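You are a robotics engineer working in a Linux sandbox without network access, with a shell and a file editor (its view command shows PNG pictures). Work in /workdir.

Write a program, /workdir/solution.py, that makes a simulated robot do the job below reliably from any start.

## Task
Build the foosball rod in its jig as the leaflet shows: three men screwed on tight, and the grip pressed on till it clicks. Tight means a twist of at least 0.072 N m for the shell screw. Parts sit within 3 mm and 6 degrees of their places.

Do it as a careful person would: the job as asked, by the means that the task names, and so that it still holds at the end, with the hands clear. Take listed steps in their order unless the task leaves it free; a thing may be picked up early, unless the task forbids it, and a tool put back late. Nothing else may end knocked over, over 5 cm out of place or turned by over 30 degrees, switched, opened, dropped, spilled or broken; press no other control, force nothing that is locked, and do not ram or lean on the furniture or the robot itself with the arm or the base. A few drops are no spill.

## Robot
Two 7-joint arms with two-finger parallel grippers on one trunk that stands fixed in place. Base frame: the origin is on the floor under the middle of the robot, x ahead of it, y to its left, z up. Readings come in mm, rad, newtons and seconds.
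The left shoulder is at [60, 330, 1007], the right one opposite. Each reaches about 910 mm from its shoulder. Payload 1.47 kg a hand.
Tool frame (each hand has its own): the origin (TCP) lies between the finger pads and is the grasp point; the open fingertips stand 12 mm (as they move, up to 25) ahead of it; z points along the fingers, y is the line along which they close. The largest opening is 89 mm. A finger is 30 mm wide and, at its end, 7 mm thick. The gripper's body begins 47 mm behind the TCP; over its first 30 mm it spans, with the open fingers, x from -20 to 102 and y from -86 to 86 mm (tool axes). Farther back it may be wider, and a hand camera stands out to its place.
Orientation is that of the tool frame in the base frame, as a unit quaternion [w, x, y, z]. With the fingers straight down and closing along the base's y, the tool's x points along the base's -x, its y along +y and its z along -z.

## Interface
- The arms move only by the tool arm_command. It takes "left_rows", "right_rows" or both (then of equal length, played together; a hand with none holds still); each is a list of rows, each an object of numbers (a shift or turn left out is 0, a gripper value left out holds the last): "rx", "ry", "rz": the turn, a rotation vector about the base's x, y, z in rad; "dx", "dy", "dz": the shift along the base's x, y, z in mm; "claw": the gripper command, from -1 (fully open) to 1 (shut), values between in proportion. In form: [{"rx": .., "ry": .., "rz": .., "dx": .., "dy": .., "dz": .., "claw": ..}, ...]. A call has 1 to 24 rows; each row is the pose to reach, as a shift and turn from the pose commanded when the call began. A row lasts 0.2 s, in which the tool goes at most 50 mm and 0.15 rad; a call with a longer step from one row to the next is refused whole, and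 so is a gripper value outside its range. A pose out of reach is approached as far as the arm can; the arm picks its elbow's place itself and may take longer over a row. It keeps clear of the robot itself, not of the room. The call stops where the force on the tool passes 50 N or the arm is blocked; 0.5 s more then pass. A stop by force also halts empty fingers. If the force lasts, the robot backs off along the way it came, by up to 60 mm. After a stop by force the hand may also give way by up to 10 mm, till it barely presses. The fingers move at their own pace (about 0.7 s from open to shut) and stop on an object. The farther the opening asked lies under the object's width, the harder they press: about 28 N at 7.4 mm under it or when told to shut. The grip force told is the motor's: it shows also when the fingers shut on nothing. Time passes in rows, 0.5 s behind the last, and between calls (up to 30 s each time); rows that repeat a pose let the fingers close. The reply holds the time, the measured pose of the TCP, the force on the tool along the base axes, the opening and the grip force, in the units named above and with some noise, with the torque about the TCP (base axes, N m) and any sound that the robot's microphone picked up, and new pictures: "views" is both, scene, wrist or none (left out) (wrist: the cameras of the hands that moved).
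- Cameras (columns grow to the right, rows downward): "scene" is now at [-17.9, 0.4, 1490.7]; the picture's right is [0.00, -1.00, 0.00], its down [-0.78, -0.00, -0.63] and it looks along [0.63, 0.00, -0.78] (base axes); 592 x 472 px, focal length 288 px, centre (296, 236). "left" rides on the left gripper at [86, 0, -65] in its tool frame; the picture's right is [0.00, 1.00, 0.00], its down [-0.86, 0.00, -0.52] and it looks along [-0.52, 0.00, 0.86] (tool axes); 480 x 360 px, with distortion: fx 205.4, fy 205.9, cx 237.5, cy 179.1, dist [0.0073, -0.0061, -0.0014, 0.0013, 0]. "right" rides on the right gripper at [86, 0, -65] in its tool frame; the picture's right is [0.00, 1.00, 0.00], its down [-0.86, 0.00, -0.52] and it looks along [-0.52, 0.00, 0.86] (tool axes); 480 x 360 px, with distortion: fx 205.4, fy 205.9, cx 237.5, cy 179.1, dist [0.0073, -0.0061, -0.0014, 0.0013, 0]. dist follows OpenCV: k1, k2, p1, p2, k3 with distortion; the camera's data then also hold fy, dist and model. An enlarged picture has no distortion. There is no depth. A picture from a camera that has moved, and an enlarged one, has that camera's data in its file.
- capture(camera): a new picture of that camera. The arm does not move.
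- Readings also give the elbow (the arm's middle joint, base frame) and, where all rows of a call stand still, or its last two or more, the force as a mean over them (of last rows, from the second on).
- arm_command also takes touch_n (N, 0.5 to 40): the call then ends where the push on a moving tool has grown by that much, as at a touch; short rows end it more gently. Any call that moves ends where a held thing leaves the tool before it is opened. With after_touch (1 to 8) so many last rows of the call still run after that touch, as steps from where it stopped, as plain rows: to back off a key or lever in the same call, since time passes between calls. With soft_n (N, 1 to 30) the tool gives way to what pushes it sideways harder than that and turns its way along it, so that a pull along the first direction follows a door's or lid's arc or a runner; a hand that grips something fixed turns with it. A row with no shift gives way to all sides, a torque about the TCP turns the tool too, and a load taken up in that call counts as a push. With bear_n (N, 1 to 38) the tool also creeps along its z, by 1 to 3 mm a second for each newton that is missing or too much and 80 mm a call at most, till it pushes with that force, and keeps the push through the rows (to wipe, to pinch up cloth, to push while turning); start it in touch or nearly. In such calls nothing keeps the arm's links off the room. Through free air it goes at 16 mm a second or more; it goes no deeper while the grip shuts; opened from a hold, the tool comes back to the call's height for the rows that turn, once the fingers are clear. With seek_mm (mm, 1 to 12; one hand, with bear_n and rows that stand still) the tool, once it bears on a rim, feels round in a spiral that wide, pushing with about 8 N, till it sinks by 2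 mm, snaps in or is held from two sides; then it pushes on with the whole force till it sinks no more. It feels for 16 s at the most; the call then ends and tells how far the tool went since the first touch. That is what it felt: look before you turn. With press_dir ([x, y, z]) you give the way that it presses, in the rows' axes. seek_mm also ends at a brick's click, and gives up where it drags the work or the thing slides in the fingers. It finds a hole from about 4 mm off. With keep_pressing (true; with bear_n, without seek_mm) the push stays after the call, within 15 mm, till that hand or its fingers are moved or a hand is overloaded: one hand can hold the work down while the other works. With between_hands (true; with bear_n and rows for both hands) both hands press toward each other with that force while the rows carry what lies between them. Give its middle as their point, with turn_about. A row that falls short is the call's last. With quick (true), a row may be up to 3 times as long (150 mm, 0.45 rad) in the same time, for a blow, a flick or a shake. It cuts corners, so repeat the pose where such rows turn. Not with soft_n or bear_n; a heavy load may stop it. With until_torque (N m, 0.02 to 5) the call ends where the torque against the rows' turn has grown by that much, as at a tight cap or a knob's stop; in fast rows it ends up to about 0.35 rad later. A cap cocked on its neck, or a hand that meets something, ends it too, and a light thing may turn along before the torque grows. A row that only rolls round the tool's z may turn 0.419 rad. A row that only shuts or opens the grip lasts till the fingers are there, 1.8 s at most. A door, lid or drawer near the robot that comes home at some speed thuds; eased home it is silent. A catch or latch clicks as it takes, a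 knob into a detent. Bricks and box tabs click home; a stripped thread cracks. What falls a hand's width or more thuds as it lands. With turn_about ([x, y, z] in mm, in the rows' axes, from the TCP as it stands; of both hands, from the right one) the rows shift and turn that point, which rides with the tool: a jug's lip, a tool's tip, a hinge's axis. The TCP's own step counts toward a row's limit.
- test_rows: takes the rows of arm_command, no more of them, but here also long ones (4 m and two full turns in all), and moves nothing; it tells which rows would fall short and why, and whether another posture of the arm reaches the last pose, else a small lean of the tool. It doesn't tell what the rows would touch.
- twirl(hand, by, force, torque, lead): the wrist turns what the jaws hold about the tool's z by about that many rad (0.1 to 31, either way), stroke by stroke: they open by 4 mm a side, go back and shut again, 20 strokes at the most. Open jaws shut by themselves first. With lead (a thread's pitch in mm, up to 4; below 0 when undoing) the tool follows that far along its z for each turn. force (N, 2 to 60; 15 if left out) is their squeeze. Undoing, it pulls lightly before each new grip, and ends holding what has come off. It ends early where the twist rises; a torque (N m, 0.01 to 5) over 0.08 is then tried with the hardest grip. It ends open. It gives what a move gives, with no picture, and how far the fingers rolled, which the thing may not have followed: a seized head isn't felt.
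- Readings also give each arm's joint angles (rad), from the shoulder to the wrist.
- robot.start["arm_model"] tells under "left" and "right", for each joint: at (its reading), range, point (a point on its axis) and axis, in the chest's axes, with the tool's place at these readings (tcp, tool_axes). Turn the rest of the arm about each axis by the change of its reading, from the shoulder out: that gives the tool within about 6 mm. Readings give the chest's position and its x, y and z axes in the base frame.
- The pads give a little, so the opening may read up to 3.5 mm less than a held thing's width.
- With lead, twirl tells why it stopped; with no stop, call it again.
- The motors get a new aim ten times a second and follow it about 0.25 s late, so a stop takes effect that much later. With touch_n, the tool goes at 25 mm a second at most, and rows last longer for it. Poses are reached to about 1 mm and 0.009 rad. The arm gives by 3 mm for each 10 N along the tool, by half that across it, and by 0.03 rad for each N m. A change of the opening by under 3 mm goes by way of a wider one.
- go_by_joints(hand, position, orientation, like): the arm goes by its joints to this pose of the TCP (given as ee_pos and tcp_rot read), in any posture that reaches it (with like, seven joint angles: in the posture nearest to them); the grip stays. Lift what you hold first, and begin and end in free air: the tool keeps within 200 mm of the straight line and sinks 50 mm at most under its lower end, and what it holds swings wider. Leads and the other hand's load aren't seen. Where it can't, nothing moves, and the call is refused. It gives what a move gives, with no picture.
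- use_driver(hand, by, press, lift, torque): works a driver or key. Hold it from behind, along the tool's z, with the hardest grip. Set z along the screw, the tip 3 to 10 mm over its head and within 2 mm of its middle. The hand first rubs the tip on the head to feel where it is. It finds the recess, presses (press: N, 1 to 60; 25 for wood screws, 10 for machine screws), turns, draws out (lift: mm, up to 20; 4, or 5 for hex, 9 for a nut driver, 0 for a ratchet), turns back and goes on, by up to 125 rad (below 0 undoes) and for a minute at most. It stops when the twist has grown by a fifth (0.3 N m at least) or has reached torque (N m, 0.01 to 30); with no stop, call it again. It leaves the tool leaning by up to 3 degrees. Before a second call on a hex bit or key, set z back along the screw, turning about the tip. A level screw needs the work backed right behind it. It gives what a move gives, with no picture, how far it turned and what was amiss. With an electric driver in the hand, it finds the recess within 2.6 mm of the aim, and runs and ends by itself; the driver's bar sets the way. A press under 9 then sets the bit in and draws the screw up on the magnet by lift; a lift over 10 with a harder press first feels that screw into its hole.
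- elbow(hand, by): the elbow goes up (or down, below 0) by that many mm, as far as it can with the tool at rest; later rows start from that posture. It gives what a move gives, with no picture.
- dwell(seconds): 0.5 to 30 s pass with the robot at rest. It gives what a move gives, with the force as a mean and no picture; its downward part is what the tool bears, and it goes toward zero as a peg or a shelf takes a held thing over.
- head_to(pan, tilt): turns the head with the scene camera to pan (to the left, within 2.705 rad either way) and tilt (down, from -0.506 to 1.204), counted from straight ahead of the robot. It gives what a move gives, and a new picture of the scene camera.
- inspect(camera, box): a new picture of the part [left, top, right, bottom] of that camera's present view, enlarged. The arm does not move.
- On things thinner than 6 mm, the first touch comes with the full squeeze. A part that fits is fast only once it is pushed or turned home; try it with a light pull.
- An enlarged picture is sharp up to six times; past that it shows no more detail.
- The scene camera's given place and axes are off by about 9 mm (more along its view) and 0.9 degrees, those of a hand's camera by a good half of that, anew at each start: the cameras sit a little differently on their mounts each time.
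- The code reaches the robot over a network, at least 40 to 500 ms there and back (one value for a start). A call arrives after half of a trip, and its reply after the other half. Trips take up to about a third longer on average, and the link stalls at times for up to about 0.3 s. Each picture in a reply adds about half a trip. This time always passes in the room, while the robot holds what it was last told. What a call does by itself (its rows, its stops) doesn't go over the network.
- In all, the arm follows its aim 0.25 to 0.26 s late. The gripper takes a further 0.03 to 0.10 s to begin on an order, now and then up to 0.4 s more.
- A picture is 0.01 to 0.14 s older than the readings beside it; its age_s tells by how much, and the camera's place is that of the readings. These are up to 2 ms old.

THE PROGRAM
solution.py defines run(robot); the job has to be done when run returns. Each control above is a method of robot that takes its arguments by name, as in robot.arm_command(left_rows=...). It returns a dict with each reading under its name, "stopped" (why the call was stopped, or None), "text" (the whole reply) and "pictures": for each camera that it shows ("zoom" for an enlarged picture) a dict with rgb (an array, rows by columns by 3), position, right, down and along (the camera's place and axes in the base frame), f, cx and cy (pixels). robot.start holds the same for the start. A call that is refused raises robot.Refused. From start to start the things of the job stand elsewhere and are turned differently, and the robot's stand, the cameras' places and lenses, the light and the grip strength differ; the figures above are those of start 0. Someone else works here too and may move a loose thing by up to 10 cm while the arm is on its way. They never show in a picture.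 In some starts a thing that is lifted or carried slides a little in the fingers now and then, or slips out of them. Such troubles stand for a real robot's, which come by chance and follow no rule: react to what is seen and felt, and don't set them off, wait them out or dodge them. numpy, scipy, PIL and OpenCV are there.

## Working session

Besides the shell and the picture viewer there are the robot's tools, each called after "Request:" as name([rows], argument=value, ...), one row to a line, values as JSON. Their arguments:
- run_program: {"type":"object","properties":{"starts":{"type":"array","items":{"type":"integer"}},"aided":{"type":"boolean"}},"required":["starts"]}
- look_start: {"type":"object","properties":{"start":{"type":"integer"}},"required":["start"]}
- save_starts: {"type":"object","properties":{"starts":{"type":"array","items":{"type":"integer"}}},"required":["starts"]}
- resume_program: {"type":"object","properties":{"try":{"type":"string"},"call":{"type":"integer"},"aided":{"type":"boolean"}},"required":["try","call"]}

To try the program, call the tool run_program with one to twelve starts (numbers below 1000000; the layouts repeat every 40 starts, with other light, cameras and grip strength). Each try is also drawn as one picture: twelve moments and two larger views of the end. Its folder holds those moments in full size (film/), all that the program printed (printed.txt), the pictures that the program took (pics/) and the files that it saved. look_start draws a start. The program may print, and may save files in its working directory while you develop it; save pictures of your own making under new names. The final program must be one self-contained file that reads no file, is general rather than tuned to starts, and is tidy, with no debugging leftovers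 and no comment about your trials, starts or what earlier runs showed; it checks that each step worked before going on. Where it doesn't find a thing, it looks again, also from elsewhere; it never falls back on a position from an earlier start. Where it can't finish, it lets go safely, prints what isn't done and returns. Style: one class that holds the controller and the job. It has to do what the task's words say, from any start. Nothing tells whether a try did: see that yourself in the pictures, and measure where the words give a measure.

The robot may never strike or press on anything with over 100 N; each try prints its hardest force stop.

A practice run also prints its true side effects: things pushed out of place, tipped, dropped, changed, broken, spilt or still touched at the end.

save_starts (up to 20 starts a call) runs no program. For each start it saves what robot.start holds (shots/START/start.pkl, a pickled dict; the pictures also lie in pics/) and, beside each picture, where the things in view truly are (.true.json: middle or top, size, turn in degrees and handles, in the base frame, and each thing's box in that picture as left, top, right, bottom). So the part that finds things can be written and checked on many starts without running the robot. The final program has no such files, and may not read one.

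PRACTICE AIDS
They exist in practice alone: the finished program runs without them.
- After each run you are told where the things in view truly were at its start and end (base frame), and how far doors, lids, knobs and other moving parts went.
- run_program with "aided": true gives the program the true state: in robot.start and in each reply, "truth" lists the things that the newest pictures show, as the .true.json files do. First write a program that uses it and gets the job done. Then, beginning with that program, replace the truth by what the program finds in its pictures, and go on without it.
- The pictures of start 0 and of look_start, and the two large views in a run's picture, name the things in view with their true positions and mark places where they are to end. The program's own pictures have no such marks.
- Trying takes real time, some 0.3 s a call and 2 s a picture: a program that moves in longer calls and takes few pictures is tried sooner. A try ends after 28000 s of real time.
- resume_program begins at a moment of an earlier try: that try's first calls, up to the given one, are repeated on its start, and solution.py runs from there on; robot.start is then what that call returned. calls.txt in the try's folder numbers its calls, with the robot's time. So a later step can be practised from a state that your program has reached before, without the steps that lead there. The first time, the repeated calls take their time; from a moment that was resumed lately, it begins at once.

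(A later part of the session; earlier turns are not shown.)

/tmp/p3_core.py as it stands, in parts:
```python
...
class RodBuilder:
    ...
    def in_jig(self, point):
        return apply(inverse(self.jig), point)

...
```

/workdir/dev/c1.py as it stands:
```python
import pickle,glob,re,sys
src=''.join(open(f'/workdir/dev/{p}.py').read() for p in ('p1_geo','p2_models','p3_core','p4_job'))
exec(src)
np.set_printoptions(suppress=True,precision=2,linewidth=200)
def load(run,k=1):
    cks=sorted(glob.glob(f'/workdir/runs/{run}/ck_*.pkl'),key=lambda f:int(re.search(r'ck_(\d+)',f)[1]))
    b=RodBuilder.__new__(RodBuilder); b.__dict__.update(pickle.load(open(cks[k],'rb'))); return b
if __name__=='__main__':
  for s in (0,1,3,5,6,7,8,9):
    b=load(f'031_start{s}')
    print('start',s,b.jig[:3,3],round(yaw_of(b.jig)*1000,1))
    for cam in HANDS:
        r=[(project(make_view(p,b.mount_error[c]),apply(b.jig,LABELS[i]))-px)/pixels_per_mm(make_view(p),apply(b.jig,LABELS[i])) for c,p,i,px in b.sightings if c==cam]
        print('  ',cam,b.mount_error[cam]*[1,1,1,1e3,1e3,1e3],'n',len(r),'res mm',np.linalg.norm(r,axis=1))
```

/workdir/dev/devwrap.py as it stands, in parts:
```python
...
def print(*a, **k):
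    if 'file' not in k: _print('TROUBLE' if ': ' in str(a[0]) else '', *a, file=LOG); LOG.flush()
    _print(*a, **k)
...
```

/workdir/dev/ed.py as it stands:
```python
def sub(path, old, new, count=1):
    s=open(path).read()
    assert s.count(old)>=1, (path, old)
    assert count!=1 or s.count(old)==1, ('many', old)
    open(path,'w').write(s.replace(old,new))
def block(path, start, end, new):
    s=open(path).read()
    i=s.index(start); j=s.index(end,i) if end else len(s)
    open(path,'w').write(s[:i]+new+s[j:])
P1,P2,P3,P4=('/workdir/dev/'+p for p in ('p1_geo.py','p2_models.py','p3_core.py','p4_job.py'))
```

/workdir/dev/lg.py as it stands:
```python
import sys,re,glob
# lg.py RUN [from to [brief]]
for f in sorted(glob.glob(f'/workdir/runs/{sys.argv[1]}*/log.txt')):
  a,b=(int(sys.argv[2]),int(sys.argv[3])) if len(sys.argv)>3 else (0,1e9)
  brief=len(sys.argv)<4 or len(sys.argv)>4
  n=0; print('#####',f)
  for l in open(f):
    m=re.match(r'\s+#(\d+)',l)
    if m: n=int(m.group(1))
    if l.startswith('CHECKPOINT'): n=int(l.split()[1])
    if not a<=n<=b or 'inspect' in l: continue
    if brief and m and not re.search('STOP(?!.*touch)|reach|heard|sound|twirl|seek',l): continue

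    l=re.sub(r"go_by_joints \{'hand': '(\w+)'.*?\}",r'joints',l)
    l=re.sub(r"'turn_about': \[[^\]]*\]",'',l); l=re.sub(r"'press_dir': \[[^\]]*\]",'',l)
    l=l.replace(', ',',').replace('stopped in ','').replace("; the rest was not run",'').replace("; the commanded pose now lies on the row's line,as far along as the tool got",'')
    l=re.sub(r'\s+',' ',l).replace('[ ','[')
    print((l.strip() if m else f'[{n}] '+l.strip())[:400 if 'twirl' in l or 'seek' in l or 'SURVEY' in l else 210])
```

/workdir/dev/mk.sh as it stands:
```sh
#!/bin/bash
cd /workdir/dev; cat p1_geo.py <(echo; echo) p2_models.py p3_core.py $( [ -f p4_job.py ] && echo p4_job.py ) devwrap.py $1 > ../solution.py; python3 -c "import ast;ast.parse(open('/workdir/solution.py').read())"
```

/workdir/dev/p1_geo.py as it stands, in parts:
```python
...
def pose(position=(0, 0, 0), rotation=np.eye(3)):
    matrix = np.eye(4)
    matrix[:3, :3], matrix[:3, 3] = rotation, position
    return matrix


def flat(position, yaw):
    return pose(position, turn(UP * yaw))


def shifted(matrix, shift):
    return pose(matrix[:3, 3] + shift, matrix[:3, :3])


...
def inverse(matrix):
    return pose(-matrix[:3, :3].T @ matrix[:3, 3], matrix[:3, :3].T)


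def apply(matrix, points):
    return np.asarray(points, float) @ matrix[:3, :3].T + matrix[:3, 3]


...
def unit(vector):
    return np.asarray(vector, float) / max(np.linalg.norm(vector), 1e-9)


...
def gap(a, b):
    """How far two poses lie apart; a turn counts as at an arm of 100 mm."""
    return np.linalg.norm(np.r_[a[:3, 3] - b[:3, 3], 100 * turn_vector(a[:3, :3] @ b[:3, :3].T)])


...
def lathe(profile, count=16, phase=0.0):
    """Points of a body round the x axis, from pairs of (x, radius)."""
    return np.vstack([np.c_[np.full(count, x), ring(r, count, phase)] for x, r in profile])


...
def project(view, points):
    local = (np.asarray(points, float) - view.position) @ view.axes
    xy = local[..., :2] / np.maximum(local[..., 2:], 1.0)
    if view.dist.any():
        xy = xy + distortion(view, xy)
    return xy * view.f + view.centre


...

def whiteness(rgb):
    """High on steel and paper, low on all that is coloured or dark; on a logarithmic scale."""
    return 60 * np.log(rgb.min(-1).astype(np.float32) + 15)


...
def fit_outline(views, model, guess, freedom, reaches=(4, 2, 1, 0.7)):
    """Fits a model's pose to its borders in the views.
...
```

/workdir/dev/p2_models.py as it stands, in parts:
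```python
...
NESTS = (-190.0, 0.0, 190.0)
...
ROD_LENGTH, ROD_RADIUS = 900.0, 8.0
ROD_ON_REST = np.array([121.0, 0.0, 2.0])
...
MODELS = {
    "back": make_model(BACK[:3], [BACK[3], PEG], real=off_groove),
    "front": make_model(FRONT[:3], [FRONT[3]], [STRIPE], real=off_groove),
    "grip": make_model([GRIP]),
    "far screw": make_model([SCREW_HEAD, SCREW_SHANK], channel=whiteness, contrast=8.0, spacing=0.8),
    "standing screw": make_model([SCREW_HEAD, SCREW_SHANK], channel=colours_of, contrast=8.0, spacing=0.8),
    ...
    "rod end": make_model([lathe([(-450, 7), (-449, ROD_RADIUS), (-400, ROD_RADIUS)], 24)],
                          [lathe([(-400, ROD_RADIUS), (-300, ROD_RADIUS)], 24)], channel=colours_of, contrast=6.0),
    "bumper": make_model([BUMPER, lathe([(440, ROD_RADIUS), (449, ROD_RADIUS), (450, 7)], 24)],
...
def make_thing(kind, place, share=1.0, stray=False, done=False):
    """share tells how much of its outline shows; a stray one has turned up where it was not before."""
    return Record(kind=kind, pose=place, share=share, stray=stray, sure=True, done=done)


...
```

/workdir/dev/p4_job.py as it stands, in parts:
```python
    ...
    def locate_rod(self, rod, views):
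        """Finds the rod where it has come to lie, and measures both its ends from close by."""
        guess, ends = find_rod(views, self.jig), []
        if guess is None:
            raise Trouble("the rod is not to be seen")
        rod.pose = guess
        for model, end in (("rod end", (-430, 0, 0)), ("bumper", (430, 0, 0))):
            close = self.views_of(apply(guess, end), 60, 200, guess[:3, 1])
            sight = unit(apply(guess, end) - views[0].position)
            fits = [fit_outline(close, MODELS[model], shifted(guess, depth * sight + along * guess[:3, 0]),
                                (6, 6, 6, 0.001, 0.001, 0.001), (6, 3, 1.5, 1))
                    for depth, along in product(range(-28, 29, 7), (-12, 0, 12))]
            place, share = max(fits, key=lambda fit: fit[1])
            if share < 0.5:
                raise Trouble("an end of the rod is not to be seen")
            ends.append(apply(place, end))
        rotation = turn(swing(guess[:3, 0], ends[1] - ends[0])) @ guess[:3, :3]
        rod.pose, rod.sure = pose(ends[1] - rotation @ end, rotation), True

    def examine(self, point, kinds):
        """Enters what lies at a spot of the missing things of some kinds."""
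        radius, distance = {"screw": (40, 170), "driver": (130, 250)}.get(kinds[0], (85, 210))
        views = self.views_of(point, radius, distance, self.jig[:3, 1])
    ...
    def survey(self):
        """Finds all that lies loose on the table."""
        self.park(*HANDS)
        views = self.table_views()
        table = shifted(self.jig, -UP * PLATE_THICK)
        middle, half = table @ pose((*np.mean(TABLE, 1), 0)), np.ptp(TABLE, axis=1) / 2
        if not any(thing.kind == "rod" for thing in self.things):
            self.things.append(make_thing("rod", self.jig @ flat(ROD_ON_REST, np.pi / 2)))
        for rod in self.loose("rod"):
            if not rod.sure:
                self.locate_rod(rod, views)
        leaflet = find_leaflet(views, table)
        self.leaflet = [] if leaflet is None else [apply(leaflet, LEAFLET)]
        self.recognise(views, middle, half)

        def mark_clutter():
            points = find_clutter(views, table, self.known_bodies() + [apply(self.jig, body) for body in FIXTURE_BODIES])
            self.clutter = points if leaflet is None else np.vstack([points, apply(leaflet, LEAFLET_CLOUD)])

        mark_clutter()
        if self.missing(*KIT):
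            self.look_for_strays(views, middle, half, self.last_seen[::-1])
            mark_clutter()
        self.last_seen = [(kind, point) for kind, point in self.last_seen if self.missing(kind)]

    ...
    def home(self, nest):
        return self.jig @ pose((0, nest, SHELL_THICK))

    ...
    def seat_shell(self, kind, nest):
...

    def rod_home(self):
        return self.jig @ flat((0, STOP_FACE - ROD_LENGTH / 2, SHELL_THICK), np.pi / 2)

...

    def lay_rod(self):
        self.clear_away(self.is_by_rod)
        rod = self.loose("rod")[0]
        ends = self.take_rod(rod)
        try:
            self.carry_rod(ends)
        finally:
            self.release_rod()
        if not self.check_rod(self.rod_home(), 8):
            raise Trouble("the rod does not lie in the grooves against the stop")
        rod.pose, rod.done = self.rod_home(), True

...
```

```bash
cd /workdir; grep -h "^ROD\|DROP rod" runs/045_start*/log.txt | cut -c1-230; python3 dev/lg.py 045_start82 | grep -n -A40 "DROP rod" | cut -c1-220 | head -50
```

```text
DROP rod ('right',) row 2
ROD [[68.0, -452.8, -19.4], [67.2, 447.1, -6.9]] mid [ 67.62  -2.87 -13.16] true (array([68.11, -2.4 , -7.69]), 179.0, 90) yaw 89.96
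ROD [[69.1, -452.9, -9.9], [67.1, 447.1, -7.1]] mid [68.14 -2.88 -8.54] true (array([68.11, -2.4 , -7.69]), 179.0, 90) yaw 90.03
DROP rod ('left', 'right') row 4
ROD [[97.5, -452.2, -18.1], [74.5, 447.4, -7.1]] mid [ 86.    -2.42 -12.59] true (array([82.81, -2.49, -8.29]), -179.0, 90) yaw 91.52
ROD [[90.9, -452.3, -10.9], [74.6, 447.6, -7.5]] mid [82.75 -2.33 -9.23] true (array([82.81, -2.49, -8.29]), -179.0, 90) yaw 91.1
DROP rod ('left',) row 7
ROD [[3.1, -455.6, 8.4], [-1.0, 444.4, 11.6]] mid [ 1.06 -5.6  10.01] true (array([-0.35, -5.69, 12.94]), -180.0, 90) yaw 90.35
DROP rod ('left',) row 6
ROD [[73.0, -457.0, -24.8], [81.2, 442.8, -7.1]] mid [ 77.08  -7.09 -15.94] true (array([79.65, -6.9 , -7.73]), -179.0, 90) yaw 89.34
ROD [[73.2, -457.3, -24.1], [81.2, 442.5, -7.2]] mid [ 77.17  -7.37 -15.63] true (array([79.65, -6.9 , -7.73]), -179.0, 90) yaw 89.35
ROD [[73.1, -456.9, -24.8], [81.1, 442.9, -7.0]] mid [ 77.09  -6.96 -15.92] true (array([79.65, -6.9 , -7.73]), -179.0, 90) yaw 89.35
DROP rod ('right',) row 7
ROD [[-1.2, -458.0, 11.9], [-0.7, 442.0, 13.5]] mid [-0.93 -8.   12.7 ] true (array([-0.52, -7.12, 12.98]), 180.0, 90) yaw 89.89
DROP rod ('left',) row 8
ROD [[0.2, -455.9, 12.2], [0.2, 444.1, 12.4]] mid [ 0.19 -5.9  12.32] true (array([ 0.24, -5.55, 13.12]), 180.0, 90) yaw 89.88
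DROP rod ('right',) row 3
ROD [[77.6, -451.7, -0.3], [66.1, 448.2, -7.4]] mid [71.86 -1.77 -3.87] true (array([75.51, -1.71, -8.55]), 180.0, 90) yaw 90.8
ROD [[68.4, -451.8, -0.4], [69.3, 448.1, -7.6]] mid [68.85 -1.86 -3.99] true (array([72.51, -1.7 , -8.55]), 179.0, 90) yaw 90.02
ROD [[57.9, -450.7, 2.1], [69.1, 449.2, -7.6]] mid [63.5  -0.79 -2.71] true (array([68.51, -0.7 , -8.55]), 179.0, 90) yaw 89.37
DROP rod ('right',) row 8
ROD [[2.5, -456.4, 15.5], [0.6, 443.6, 11.9]] mid [ 1.55 -6.41 13.73] true (array([ 0.93, -5.97, 13.36]), 180.0, 90) yaw 90.02
30:[173] DROP rod ('left',) row 6
31-[179] TROUBLE the rod: the rod slipped out of the left hand
32-[205] ROD [[73.0,-457.0,-24.8],[81.2,442.8,-7.1]] mid [77.08 -7.09 -15.94] true (array([79.65,-6.9 ,-7.73]),-179.0,90) yaw 89.34
33-[214] SEARCH grip at [148. -397. 0.] score 1.97 share 0.99 found [150.3 -391.2 -1.1] x [-0.02 1. 0.03] zz 0.99 1s
34-[214] SEARCH grip at [150. -391. -1.] score 1.97 share 0.98 found [150.4 -391.2 -1. ] x [-0.02 1. 0.03] zz 0.99 1s
35-[223] SEARCH screw at [71. -427. 0.] score 0.89 share 0.44 found [78.4 -439.5 -14.1] x [-0.06 0.99 0.11] zz 0.99 1s
36-[223] SEARCH screw at [78. -440. -14.] score 0.83 share 0.38 found [77.9 -439.8 -14.1] x [-0.18 0.98 0.11] zz 0.99 1s
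37-[233] SEARCH screw at [70. -439. 0.] score 0.86 share 0.39 found [80. -452.7 -1. ] x [0. 0. 1.] zz 0.0 1s
38-[233] SEARCH screw at [80. -453. -1.] score 0.82 share 0.37 found [78.7 -442.5 -14.2] x [-0.05 0.99 0.11] zz 0.99 1s
39-[243] SEARCH screw at [73. -339. 0.] score 0.83 share 0.36 found [69.3 -318.3 -14.7] x [0.05 -0.99 0.11] zz 0.99 1s
40-[243] SEARCH screw at [69. -318. -15.] score 0.77 share 0.32 found [79. -304.6 -14.4] x [-0.07 0.99 0.11] zz 0.99 1s
41-[253] SEARCH screw at [73. -378. 0.] score 0.8 share 0.35 found [71.3 -356.8 -14.6] x [0.05 -0.99 0.11] zz 0.99 1s
42-[253] SEARCH screw at [71. -357. -15.] score 0.84 share 0.39 found [71.1 -329. -14.5] x [0.02 0.99 0.11] zz 0.99 1s
43-[265] SEARCH screw at [74. -283. 0.] score 0.83 share 0.38 found [70.4 -304.5 -14.8] x [0.04 0.99 0.11] zz 0.99 1s
44-[265] SEARCH screw at [70. -305. -15.] score 0.82 share 0.37 found [80.6 -289. -14.3] x [-0.07 0.99 0.11] zz 0.99 1s
45-[276] SEARCH screw at [-184. 284. 0.] score 1.11 share 0.45 found [-183.8 277.5 15. ] x [0.25 -0.74 0.63] zz 0.76 1s
46-[276] SEARCH screw at [-184. 277. 15.] score 1.19 share 0.5 found [-185.9 280.8 10.7] x [-0.1 0.75 -0.66] zz 0.73 1s
47-[287] SEARCH screw at [102. -8. 0.] score 1.66 share 0.75 found [106.8 -9.8 -11.9] x [0.95 0.03 0.32] zz 0.89 1s
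48-[287] SEARCH screw at [107. -10. -12.] score 1.63 share 0.72 found [106.7 -9.8 -12. ] x [0.95 0.04 0.32] zz 0.94 1s
49-[287] SURVEY [('rod',77,18,1.0),('driver',-159,-113,1.0),('front',-94,-516,1.0),('front',-130,-393,1.0),('front',-149,-296,1.0),('screw',-181,116,1.0),('screw',-191,84,1.0),('grip',150,-391,0.98),('screw',107,-10,0.72
50-[293] FIT bumper 0.86 moved [0.11 -0.99 0.36] [0 0 0] in jig [78.1 -7. -15.6]
51-[295] TROUBLE the rod: the fingers landed on something at the rod
52-[321] ROD [[73.2,-457.3,-24.1],[81.2,442.5,-7.2]] mid [77.17 -7.37 -15.63] true (array([79.65,-6.9 ,-7.73]),-179.0,90) yaw 89.35
53-[332] SEARCH screw at [71. -419. 0.] score 0.82 share 0.37 found [78. -439. -14.1] x [-0.09 0.99 0.11] zz 0.99 1s
54-[332] SEARCH screw at [78. -439. -14.] score 0.94 share 0.45 found [76.1 -449. -1.2] x [-0.29 -0.56 -0.77] zz 0.6 1s
55-[342] SEARCH screw at [73. -359. -0.] score 0.85 share 0.48 found [72.3 -342.2 -5.1] x [0.02 -1. 0.02] zz 0.93 1s
56-[342] SEARCH screw at [72. -342. -5.] score 0.85 share 0.51 found [72.5 -334.9 -4.4] x [0.03 -1. 0.02] zz 1.0 1s
57-[354] SEARCH screw at [74. -278. 0.] score 0.77 share 0.32 found [80.1 -297.9 -14.5] x [-0.08 0.99 0.11] zz 0.99 1s
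58-[354] SEARCH screw at [80. -298. -15.] score 0.83 share 0.38 found [81.8 -278.6 -14.6] x [0.1 0.99 0.11] zz 0.99 1s
59-[365] SEARCH screw at [-184. 284. 0.] score 1.11 share 0.34 found [-188.8 284. 6.5] x [0.32 -0.06 0.95] zz 0.32 1s
60-[365] SEARCH screw at [-189. 284. 7.] score 1.15 share 0.37 found [-188.5 283.7 5.6] x [0.36 -0.12 0.92] zz 0.36 1s
61-[376] SEARCH screw at [102. -8. 0.] score 1.72 share 0.82 found [106.8 -9.7 -11. ] x [0.94 0.02 0.33] zz 0.94 1s
62-[376] SEARCH screw at [107. -10. -11.] score 1.7 share 0.8 found [106.8 -9.7 -10.9] x [0.94 0.03 0.33] zz 0.94 1s
63-[376] SURVEY [('rod',77,17,1.0),('driver',-159,-113,1.0),('grip',150,-391,0.98),('front',-130,-393,1.0),('front',-94,-516,1.0),('front',-149,-296,1.0),('screw',-181,116,1.0),('screw',-191,84,1.0),('screw',107,-10,0.8)
64-[382] FIT bumper 0.87 moved [0.45 -0.96 0.36] [0 0 0] in jig [78.1 -6.9 -15.3]
65-[384] TROUBLE the rod: the fingers landed on something at the rod
66-[410] ROD [[73.1,-456.9,-24.8],[81.1,442.9,-7.0]] mid [77.09 -6.96 -15.92] true (array([79.65,-6.9 ,-7.73]),-179.0,90) yaw 89.35
67-[421] SEARCH screw at [70. -434. 0.] score 0.76 share 0.28 found [78.1 -444.4 6.3] x [0.43 0.58 0.69] zz 0.72 1s
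68-[421] SEARCH screw at [78. -444. 6.] score 0.85 share 0.4 found [78.4 -439.6 -14.2] x [-0.01 0.99 0.11] zz 0.99 1s
69-[431] SEARCH screw at [73. -343. 0.] score 0.79 share 0.34 found [70. -317.1 -14.7] x [0.07 0.99 0.11] zz 0.99 1s
70-[431] SEARCH screw at [70. -317. -15.] score 0.78 share 0.33 found [79.5 -312.3 -14.2] x [-0.09 -0.99 0.11] zz 0.99 1s
```

View /workdir/runs/045_start82/film.png

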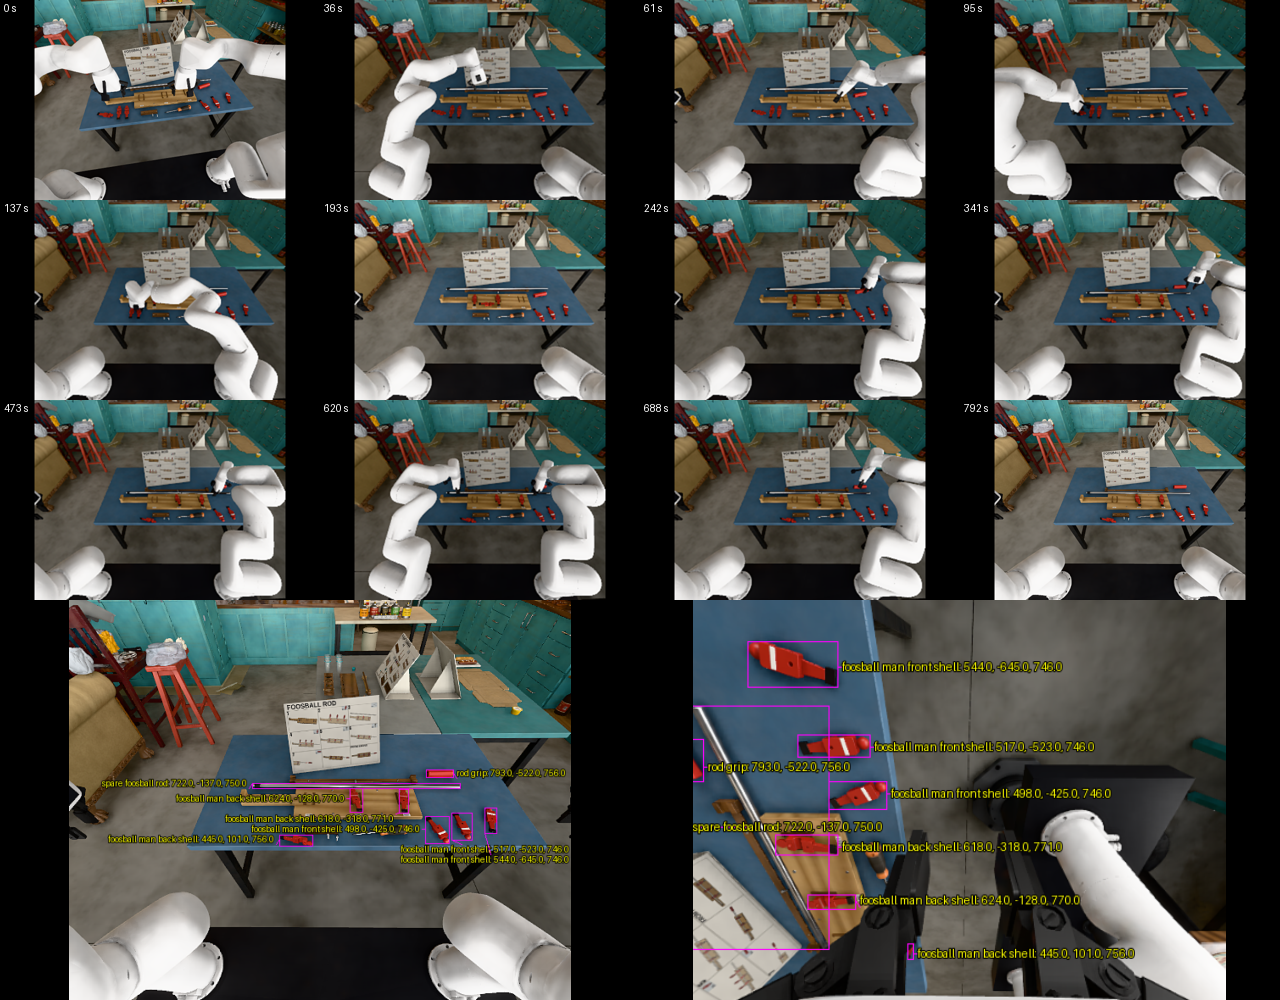

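```bash
cd /workdir/dev; cat > d23.py <<'E'
from c1 import *
import glob
ims=[]
for run in ('045_start82','045_start85','045_start80'):
    f=sorted(glob.glob(f'/workdir/runs/{run}/ends_*.pkl'))
    for x in f:
        views,point,jig,rods=pickle.load(open(x,'rb'))
        if apply(inverse(jig),point)[1]<-400 and abs(apply(inverse(rods[0].pose),point)[0]+430)<1e-3:
            print(x,len(views),[ (apply(inverse(jig),v.position)-apply(inverse(jig),point)).round() for v in views])
            ims.append(np.hstack([cv2.resize(v.rgb,(400,300)) for v in views]+[np.zeros((300,400,3),np.uint8)]*(3-len(views)))); break
cv2.imwrite('m.png',np.vstack(ims)[...,::-1])
E
python3 d23.py
```

```text
/workdir/runs/045_start82/ends_0195.pkl 3 [array([-96., -41., 173.]), array([ 54., -17., 194.]), array([ 66.,  80., 174.])]
/workdir/runs/045_start85/ends_0233.pkl 3 [array([-83., -55., 168.]), array([ 99., -16., 168.]), array([100., -17., 166.])]
/workdir/runs/045_start80/ends_0231.pkl 3 [array([-131.,  -69.,  152.]), array([ 56., -10., 203.]), array([ 58.,  -7., 203.])]
```

View /workdir/dev/m.png

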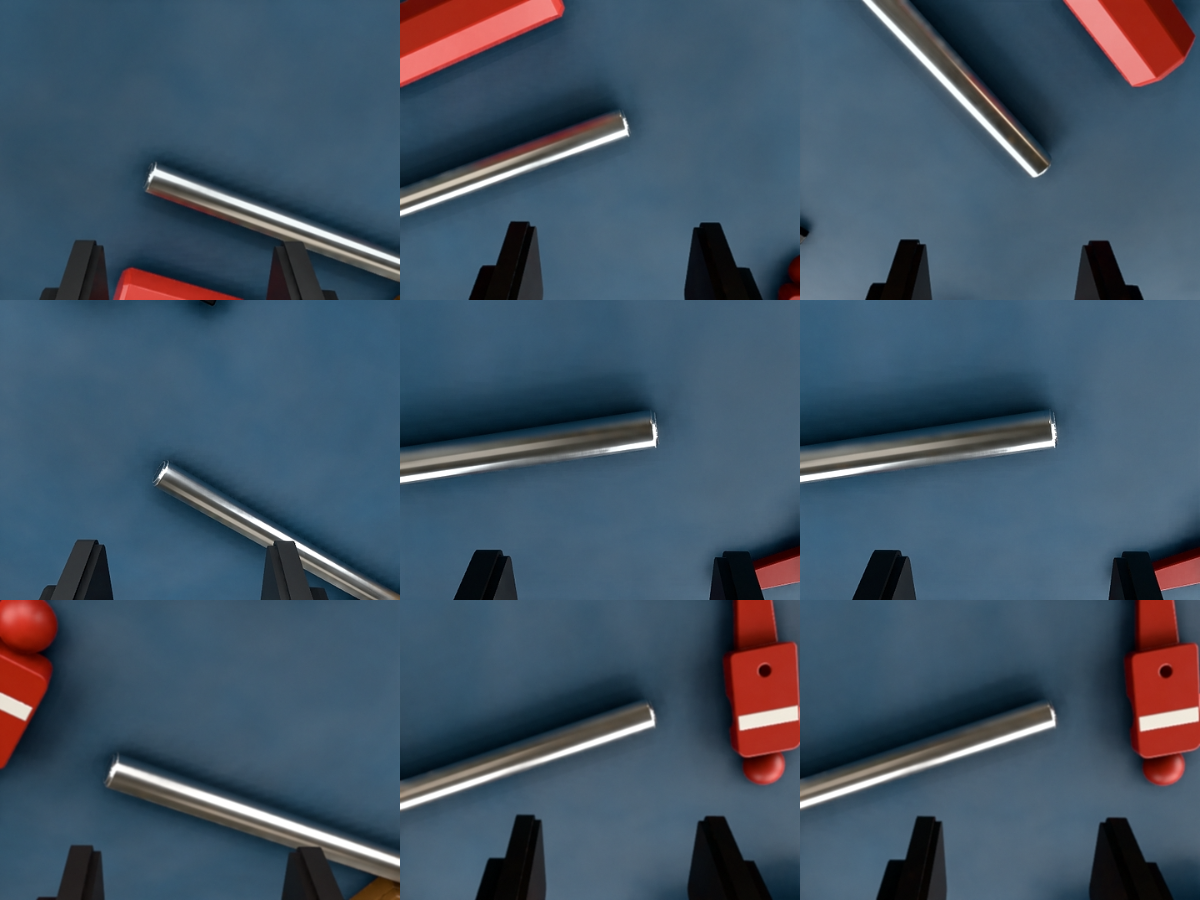

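```bash
cd /workdir/dev; cat > e19.py <<'E'
from ed import *
sub(P1, '''def whiteness(rgb):''', '''def warmth(rgb):
    """Higher on steel than on the blue table, in light and shadow alike."""
    rgb = rgb.astype(np.float32) + 8
    return 60 * np.log(rgb[..., 0] / rgb[..., 2])


def whiteness(rgb):''')
sub(P2, '''[lathe([(-400, ROD_RADIUS), (-300, ROD_RADIUS)], 24)], channel=colours_of, contrast=6.0),''',
        '''[lathe([(-400, ROD_RADIUS), (-300, ROD_RADIUS)], 24)], channel=warmth, contrast=4.0, slack=1.0),''')
E
python3 e19.py; cat > d24.py <<'E'
from c1 import *
import glob
for x in sorted(glob.glob(f'/workdir/runs/045*/ends_*.pkl')):
    views,point,jig,rods=pickle.load(open(x,'rb'))
    guess=rods[0].pose
    if abs(apply(inverse(guess),point)[0]+430)<1e-3:
        sight=unit(point-np.array([-18,0,1490]))
        fits=[fit_outline(views, MODELS['rod end'], shifted(guess, depth * sight + along * guess[:3, 0]),(6, 6, 6, 0.001, 0.001, 0.001), (6, 3, 1.5, 1)) for depth, along in product(range(-28, 29, 7), (-12, 0, 12))]
        fits.sort(key=lambda f:-f[1])
        print(x[-25:],len(views),[(apply(inverse(jig),apply(p,(-450,0,0))).round(1).tolist(),round(s,2)) for p,s in fits[:12:5]])
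E
python3 d24.py
```

```text
045_start61/ends_0220.pkl 3 [([69.3, -452.7, -9.7], np.float64(0.83)), ([68.2, -459.4, -7.8], np.float64(0.48)), ([68.2, -474.5, -7.9], np.float64(0.32))]
045_start61/ends_0266.pkl 3 [([69.2, -452.6, -9.8], np.float64(0.76)), ([72.2, -452.1, -14.7], np.float64(0.55)), ([70.4, -452.5, -11.8], np.float64(0.39))]
045_start80/ends_0231.pkl 3 [([90.0, -450.3, -10.1], np.float64(0.85)), ([90.0, -458.8, -10.0], np.float64(0.66)), ([95.1, -448.9, -15.5], np.float64(0.46))]
045_start80/ends_0279.pkl 3 [([89.9, -450.1, -9.9], np.float64(0.87)), ([90.1, -458.4, -10.0], np.float64(0.63)), ([95.0, -448.7, -15.4], np.float64(0.4))]
045_start81/ends_0244.pkl 3 [([0.9, -456.0, 12.1], np.float64(0.64)), ([0.8, -442.1, 12.1], np.float64(0.51)), ([-2.8, -436.7, 18.3], np.float64(0.44))]
045_start82/ends_0195.pkl 3 [([75.6, -455.4, -9.9], np.float64(0.91)), ([75.6, -463.7, -9.9], np.float64(0.68)), ([75.5, -474.6, -10.0], np.float64(0.53))]
045_start82/ends_0311.pkl 3 [([75.8, -455.5, -9.2], np.float64(0.88)), ([75.8, -463.8, -9.4], np.float64(0.67)), ([75.0, -455.2, -12.8], np.float64(0.54))]
045_start82/ends_0400.pkl 3 [([75.7, -455.2, -9.8], np.float64(0.9)), ([75.7, -465.1, -9.9], np.float64(0.64)), ([75.6, -475.1, -9.9], np.float64(0.52))]
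045_start83/ends_0185.pkl 3 [([7.5, -449.0, -3.6], np.float64(0.6)), ([7.5, -462.2, -3.6], np.float64(0.46)), ([-2.7, -467.2, 14.7], np.float64(0.34))]
045_start84/ends_0199.pkl 3 [([9.6, -451.1, -3.9], np.float64(0.63)), ([2.5, -453.3, 8.1], np.float64(0.48)), ([0.1, -466.3, 12.2], np.float64(0.35))]
045_start85/ends_0233.pkl 3 [([86.8, -449.2, -10.5], np.float64(0.82)), ([87.3, -476.0, -10.6], np.float64(0.34)), ([85.9, -449.4, -9.0], np.float64(0.21))]
045_start85/ends_0273.pkl 3 [([77.6, -449.7, -10.7], np.float64(0.71)), ([76.4, -439.1, -8.6], np.float64(0.45)), ([81.0, -432.9, -16.7], np.float64(0.26))]
045_start85/ends_0316.pkl 3 [([68.8, -448.4, -10.7], np.float64(0.8)), ([72.1, -446.8, -16.3], np.float64(0.37)), ([70.1, -477.4, -8.0], np.float64(0.26))]
045_start86/ends_0214.pkl 3 [([9.2, -453.7, -4.8], np.float64(0.56)), ([-1.0, -444.0, 14.9], np.float64(0.46)), ([-1.0, -464.1, 14.9], np.float64(0.36))]
```

```bash
cd /workdir/dev; cat > d23.py <<'E'
from c1 import *
import glob
ims=[]
for x in ('045_start83/ends_0185','045_start84/ends_0199','045_start86/ends_0214'):
        views,point,jig,rods=pickle.load(open(f'/workdir/runs/{x}.pkl','rb'))
        print(x,len(views),[ (apply(inverse(jig),v.position)-apply(inverse(jig),point)).round() for v in views])
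        row=[]
        for v in views:
            c=np.round(project(v,apply(jig,(0,-440,12)))).astype(int); o=np.clip(c-(100,60),0,(280,240))
            w=np.repeat(np.clip(warmth(v.rgb)*2.5+160,0,255)[...,None],3,2).astype(np.uint8)
            row+= [a[o[1]:o[1]+120,o[0]:o[0]+200] for a in (v.rgb,w)]
        ims.append(np.hstack(row))
cv2.imwrite('m.png',np.vstack(ims)[...,::-1])
E
python3 d23.py
```

```text
045_start83/ends_0185 3 [array([-87., -66., 168.]), array([107., -11., 168.]), array([107.,  -9., 169.])]
045_start84/ends_0199 3 [array([-95., -43., 176.]), array([ 98., -32., 177.]), array([ 97., -33., 176.])]
045_start86/ends_0214 3 [array([-86., -53., 174.]), array([ 99., -18., 174.]), array([ 98., -17., 176.])]
```

View /workdir/dev/m.png

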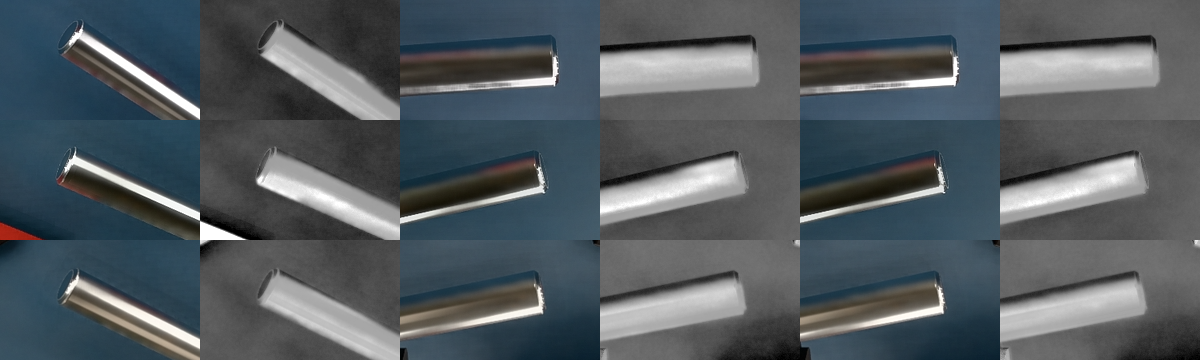

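```bash
cd /workdir/dev; cat > d24.py <<'E'
from c1 import *
import glob
def mk(ch,c,slack): 
    m=Record(**vars(MODELS['rod end'])); m.channel=ch; m.contrast=c; m.slack=slack; return m
two=lambda rgb: np.stack([warmth(rgb)]*2,-1)
ms={'tints':mk(tints_of,2.0,0.4),'abs':mk(two,3,0.4),'col':mk(colours_of,6,0.4)}
for x in sorted(glob.glob(f'/workdir/runs/045*/ends_*.pkl')):
    views,point,jig,rods=pickle.load(open(x,'rb'))
    guess=rods[0].pose
    if abs(apply(inverse(guess),point)[0]+430)<1e-3:
        sight=unit(point-np.array([-18,0,1490])); out=[]
        for n,m in ms.items():
          fits=[fit_outline(views, m, shifted(guess, depth * sight + along * guess[:3, 0]),(4, 4, 4, 0.001, 0.001, 0.001), (3, 1.5, 1,0.7)) for depth, along in product(range(-28, 29, 4), (-10,-5, 0,5, 10))]
          p,s=max(fits,key=lambda f:f[1]); out.append(f"{n} {apply(inverse(jig),apply(p,(-450,0,0))).round(1)} {s:.2f}")
        print(x[-20:-4],*out,sep=' | ')
E
time python3 d24.py
```

```text
tart61/ends_0220 | tints [  68.1 -452.7   -7.9] 0.60 | abs [  68.1 -452.9   -7.9] 0.64 | col [  66.5 -450.9  -16.5] 0.70
tart61/ends_0266 | tints [  67.2 -452.2  -14.2] 0.68 | abs [  68.  -452.8   -7.9] 0.62 | col [  67.2 -451.2  -14.4] 0.74
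tart80/ends_0231 | tints [  96.7 -442.6  -17.3] 0.55 | abs [  90.  -450.3  -10.1] 0.71 | col [  79.2 -424.4   -4.1] 0.52
tart80/ends_0279 | tints [  90.4 -439.1  -10.6] 0.55 | abs [  89.9 -444.9  -10. ] 0.76 | col [  90.8 -451.1  -11. ] 0.58
tart81/ends_0244 | tints [   1. -456.   12.] 0.68 | abs [   0.9 -456.    12.1] 0.67 | col [   1.5 -455.6   11.2] 0.65
tart82/ends_0195 | tints [  63.2 -457.5    4.5] 0.52 | abs [  75.4 -459.4   -9.6] 0.65 | col [  63.4 -457.1    3.6] 0.52
tart82/ends_0311 | tints [  76.2 -462.7   -9.9] 0.54 | abs [  75.8 -462.1   -9.5] 0.64 | col [  66.1 -455.7    0.2] 0.55
tart82/ends_0400 | tints [  66.2 -456.8    0.4] 0.57 | abs [  75.5 -460.8   -9.6] 0.67 | col [  66.  -456.4   -0.3] 0.55
tart83/ends_0185 | tints [  -1.3 -456.9   12.1] 0.79 | abs [  -1.3 -456.9   12.2] 0.83 | col [  -1.1 -456.8   11.9] 0.97
tart84/ends_0199 | tints [   0.1 -454.9   12.2] 0.79 | abs [   0.1 -455.1   12.2] 0.79 | col [   0.4 -453.1   11.9] 0.75
tart85/ends_0233 | tints [  88.3 -456.    -7.6] 0.62 | abs [  88.3 -456.    -7.8] 0.67 | col [  84.  -448.7  -17.1] 0.72
tart85/ends_0273 | tints [  79.1 -449.9   -7.7] 0.73 | abs [  79.1 -450.    -7.9] 0.69 | col [  67.2 -450.1    2. ] 0.59
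tart85/ends_0316 | tints [  70.2 -455.4   -7.8] 0.59 | abs [  70.2 -455.3   -7.9] 0.57 | col [  67.6 -444.9  -20.3] 0.64
tart86/ends_0214 | tints [   1.3 -455.6   13.5] 0.79 | abs [   1.3 -455.8   13.6] 0.81 | col [   0.6 -455.4   12.2] 0.83
real	1m27.682s
user	1m27.612s
sys	0m0.080s
```

```bash
cd /workdir/dev; cat > e20.py <<'E'
from ed import *
block(P1, 'def warmth(rgb):', 'def whiteness(rgb):', '''def hues_of(rgb):
    """The colours with none of their brightness, so that the bright streaks on steel do not count."""
    rgb = rgb.astype(np.float32) + 8
    return 60 * np.log(rgb[..., :1] / rgb[..., 1:])


''')
sub(P2, 'channel=warmth, contrast=4.0, slack=1.0),', 'channel=hues_of, contrast=2.5),')
sub(P4, '''                                (6, 6, 6, 0.001, 0.001, 0.001), (6, 3, 1.5, 1))
                    for depth, along in product(range(-28, 29, 7), (-12, 0, 12))]''',
'''                                (4, 4, 4, 0.001, 0.001, 0.001), (3, 1.5, 1, 0.7))
                    for depth, along in product(range(-28, 29, 4), range(-10, 11, 5))]''')
sub(P4, '''        rod.pose, rod.sure = pose(ends[1] - rotation @ end, rotation), True
''', '''        rod.pose, rod.sure = pose(ends[1] - rotation @ end, rotation), True
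        if np.abs(self.in_jig(ends)[:, 0]).max() > ROD_RADIUS and gap(rod.pose, self.rod_rest()) > 5:
            for shell in self.things:  # the falling rod may have knocked them out of their nests
                shell.done = False
''')
sub(P4, '''            self.things.append(make_thing("rod", self.jig @ flat(ROD_ON_REST, np.pi / 2)))''', '''            self.things.append(make_thing("rod", self.rod_rest()))''')
sub(P4, '''    def rod_home(self):''', '''    def rod_rest(self):
        return self.jig @ flat(ROD_ON_REST, np.pi / 2)

    def rod_home(self):''')
sub(P4, '''    def lay_rod(self):
''', '''    def lay_rod(self):
        for nest in NESTS:
            if not any(thing.done and gap(thing.pose, self.home(nest)) < 1 for thing in self.things):
                self.seat_shell("back", nest)
''')
E
python3 e20.py; cat > d24.py <<'E'
from c1 import *
import glob
for x in sorted(glob.glob(f'/workdir/runs/045*/ends_*.pkl')):
    views,point,jig,rods=pickle.load(open(x,'rb'))
    guess=rods[0].pose; e=apply(inverse(guess),point)[0]
    if abs(abs(e)-430)<1e-3:
          sight=unit(point-np.array([-18,0,1490]))
          fits=[fit_outline(views, MODELS['rod end' if e<0 else 'bumper'], shifted(guess, depth * sight + along * guess[:3, 0]),(4, 4, 4, 0.001, 0.001, 0.001), (3, 1.5, 1,0.7)) for depth, along in product(range(-28, 29, 4), (-10,-5, 0,5, 10))]
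          p,s=max(fits,key=lambda f:f[1]); print(x[-20:-4],f"{apply(inverse(jig),apply(p,(450*np.sign(e),0,0))).round(1)} {s:.2f}",end='\n' if e>0 else ' | ')
E
time python3 d24.py
```

```text
tart61/ends_0220 [  68.2 -452.9   -7.9] 0.65 | tart61/ends_0229 [ 67.2 447.   -7.1] 0.84
tart61/ends_0266 [  68.  -452.8   -7.9] 0.62 | tart61/ends_0276 [ 67.2 447.5  -7.2] 0.82
tart80/ends_0231 [  90.  -450.3  -10.1] 0.75 | tart80/ends_0241 [ 74.8 447.4  -7.2] 0.80
tart80/ends_0279 [  89.9 -444.9   -9.9] 0.76 | tart80/ends_0288 [ 74.7 447.6  -7.6] 0.80
tart81/ends_0244 [   0.9 -456.    12.1] 0.67 | tart81/ends_0254 [ -0.9 444.4  11.6] 0.87
tart82/ends_0195 [  75.6 -459.5   -9.8] 0.70 | tart82/ends_0205 [ 81.2 442.6  -7.3] 0.84
tart82/ends_0311 [  75.8 -462.3   -9.3] 0.70 | tart82/ends_0321 [ 81.1 442.7  -7.5] 0.85
tart82/ends_0400 [  75.7 -460.8   -9.7] 0.72 | tart82/ends_0410 [ 81.2 442.6  -7.1] 0.81
tart83/ends_0185 [  -1.3 -457.    12.2] 0.86 | tart83/ends_0195 [ -0.  442.4  12.1] 0.70
tart84/ends_0199 [   0.1 -455.1   12.2] 0.78 | tart84/ends_0209 [  0.2 444.   12.4] 0.75
tart85/ends_0233 [  88.3 -456.    -7.8] 0.65 | tart85/ends_0243 [ 66.  448.1  -7.3] 0.79
tart85/ends_0273 [  79.1 -450.    -7.9] 0.70 | tart85/ends_0283 [ 69.2 448.1  -7.4] 0.78
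tart85/ends_0316 [  70.2 -455.2   -8. ] 0.59 | tart85/ends_0326 [ 68.8 448.7  -7.3] 0.73
tart86/ends_0214 [   1.2 -455.8   13.6] 0.80 | tart86/ends_0224 [  0.7 443.6  12. ] 0.80
real	1m5.845s
user	1m5.589s
sys	0m0.139s
```

```bash
cd /workdir/dev; cat > e21.py <<'E'
from ed import *
sub(P4, '''np.abs(self.in_jig(ends)[:, 0]).max() > ROD_RADIUS and gap''', '''self.in_jig(ends)[:, 0].min() > 55 and gap''')
E
python3 e21.py; ./mk.sh x21.py
```

```text
(no output)
```

Request:
run_program(starts=[80,82,85], aided=true)

```text
start 80: the program ran to its end; ended at 1052 s after 657 calls; force stops 0; side effects: none; picture: runs/046_start80/film.png
truly, at the start (base frame, mm): foosball man back shell middle [520.0, 106.0, 749.0], turned 156.0 degrees; foosball man front shell middle [576.0, -665.0, 746.0], turned -164.0 degrees; foosball man back shell middle [594.0, 386.0, 749.0], turned -67.0 degrees; foosball man front shell middle [548.0, -428.0, 746.0], turned -106.0 degrees; foosball man back shell middle [581.0, 294.0, 749.0], turned -87.0 degrees; foosball man front shell middle [786.0, -638.0, 746.0], turned 83.0 degrees; spare foosball rod middle [814.0, -130.0, 760.0], turned 180.0 degrees; shell screw middle [569.0, 248.0, 753.0], turned -50.0 degrees; shell screw middle [519.0, -72.0, 753.0], turned 107.0 degrees; shell screw middle [771.0, 18.0, 753.0], turned -69.0 degrees; rod grip middle [649.0, -482.0, 756.0], turned -26.0 degrees; cross screwdriver middle [547.0, -252.0, 755.0], turned 92.0 degrees
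truly, at the end (base frame, mm): foosball man back shell middle [676.0, -320.0, 767.0], turned -90.0 degrees; foosball man front shell middle [576.0, -665.0, 746.0], turned -164.0 degrees; foosball man back shell middle [676.0, -130.0, 767.0], turned -90.0 degrees; foosball man front shell middle [676.0, -320.0, 777.0], turned -90.0 degrees; foosball man back shell middle [676.0, 60.0, 767.0], turned -90.0 degrees; foosball man front shell middle [786.0, -638.0, 746.0], turned 83.0 degrees; spare foosball rod middle [693.0, -130.0, 771.0], turned -180.0 degrees; shell screw middle [569.0, 248.0, 753.0], turned -50.0 degrees; shell screw middle [519.0, -72.0, 753.0], turned 107.0 degrees; shell screw middle [788.0, 19.0, 743.0], turned -86.0 degrees; rod grip middle [629.0, -611.0, 756.0], turned -21.0 degrees
the rod: the rod slipped out of the left hand
the rod: the fingers landed on something at the rod
The rod is built.

start 82: the program ran to its end; ended at 717 s after 429 calls; force stops 0; side effects: none; picture: runs/046_start82/film.png
truly, at the start (base frame, mm): foosball man back shell middle [520.0, 176.0, 749.0], turned -88.0 degrees; foosball man front shell middle [498.0, -425.0, 746.0], turned 111.0 degrees; foosball man back shell middle [525.0, 234.0, 749.0], turned -90.0 degrees; foosball man front shell middle [517.0, -523.0, 746.0], turned 95.0 degrees; foosball man back shell middle [520.0, 333.0, 749.0], turned 165.0 degrees; foosball man front shell middle [544.0, -645.0, 746.0], turned -108.0 degrees; spare foosball rod middle [764.0, -130.0, 760.0], turned 180.0 degrees; shell screw middle [452.0, -46.0, 753.0], turned -68.0 degrees; shell screw middle [462.0, -14.0, 753.0], turned 54.0 degrees; shell screw middle [727.0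, -141.0, 753.0], turned 113.0 degrees; rod grip middle [696.0, -493.0, 756.0], turned -6.0 degrees; cross screwdriver middle [482.0, -206.0, 755.0], turned 94.0 degrees
truly, at the end (base frame, mm): foosball man back shell middle [626.0, -130.0, 767.0], turned -90.0 degrees; foosball man front shell middle [498.0, -425.0, 746.0], turned 111.0 degrees; foosball man back shell middle [626.0, -320.0, 767.0], turned -90.0 degrees; foosball man front shell middle [517.0, -523.0, 746.0], turned 95.0 degrees; foosball man back shell middle [606.0, -29.0, 767.0], turned -8.0 degrees; foosball man front shell middle [544.0, -645.0, 746.0], turned -108.0 degrees; spare foosball rod middle [723.0, -137.0, 750.0], turned -4.0 degrees; shell screw middle [452.0, -46.0, 753.0], turned -68.0 degrees; shell screw middle [462.0, -14.0, 753.0], turned 54.0 degrees; shell screw middle [832.0, -288.0, 743.0], turned -74.0 degrees; rod grip middle [741.0, -524.0, 756.0], turned -31.0 degrees
the rod: the rod slipped out of the left hand
the rod: the back shell slipped out of the right hand
the rod: the back shell is not where it was
the rod: the back shell slipped out of the left hand
Not done: the rod; the right front shell

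start 85: the program ran to its end; ended at 595 s after 442 calls; force stops 0; side effects: none; picture: runs/046_start85/film.png
truly, at the start (base frame, mm): foosball man back shell middle [479.0, 302.0, 749.0], turned -77.0 degrees; foosball man front shell middle [467.0, -282.0, 746.0], turned -96.0 degrees; foosball man back shell middle [462.0, 377.0, 749.0], turned -85.0 degrees; foosball man front shell middle [476.0, -361.0, 746.0], turned -106.0 degrees; foosball man back shell middle [448.0, 493.0, 749.0], turned -171.0 degrees; foosball man front shell middle [598.0, -516.0, 746.0], turned -168.0 degrees; spare foosball rod middle [714.0, 20.0, 760.0], turned 180.0 degrees; shell screw middle [680.0, 323.0, 753.0], turned -31.0 degrees; shell screw middle [760.0, 53.0, 753.0], turned -148.0 degrees; shell screw middle [390.0, 252.0, 753.0], turned 40.0 degrees; rod grip middle [604.0, -341.0, 756.0], turned -38.0 degrees; cross screwdriver middle [419.0, -63.0, 755.0], turned 86.0 degrees
truly, at the end (base frame, mm): foosball man back shell middle [576.0, -170.0, 767.0], turned -90.0 degrees; foosball man front shell middle [467.0, -282.0, 746.0], turned -96.0 degrees; foosball man back shell middle [576.0, 210.0, 767.0], turned -90.0 degrees; foosball man front shell middle [576.0, -170.0, 777.0], turned -90.0 degrees; foosball man back shell middle [576.0, 20.0, 767.0], turned -90.0 degrees; foosball man front shell middle [598.0, -516.0, 746.0], turned -168.0 degrees; spare foosball rod middle [593.0, 20.0, 771.0], turned 180.0 degrees; shell screw middle [680.0, 323.0, 753.0], turned -31.0 degrees; shell screw middle [390.0, 252.0, 753.0], turned 40.0 degrees; rod grip middle [502.0, -460.0, 756.0], turned -21.0 degrees
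the rod: the rod slipped out of the right hand
the rod: the back shell slipped out of the right hand
The rod is built.
```

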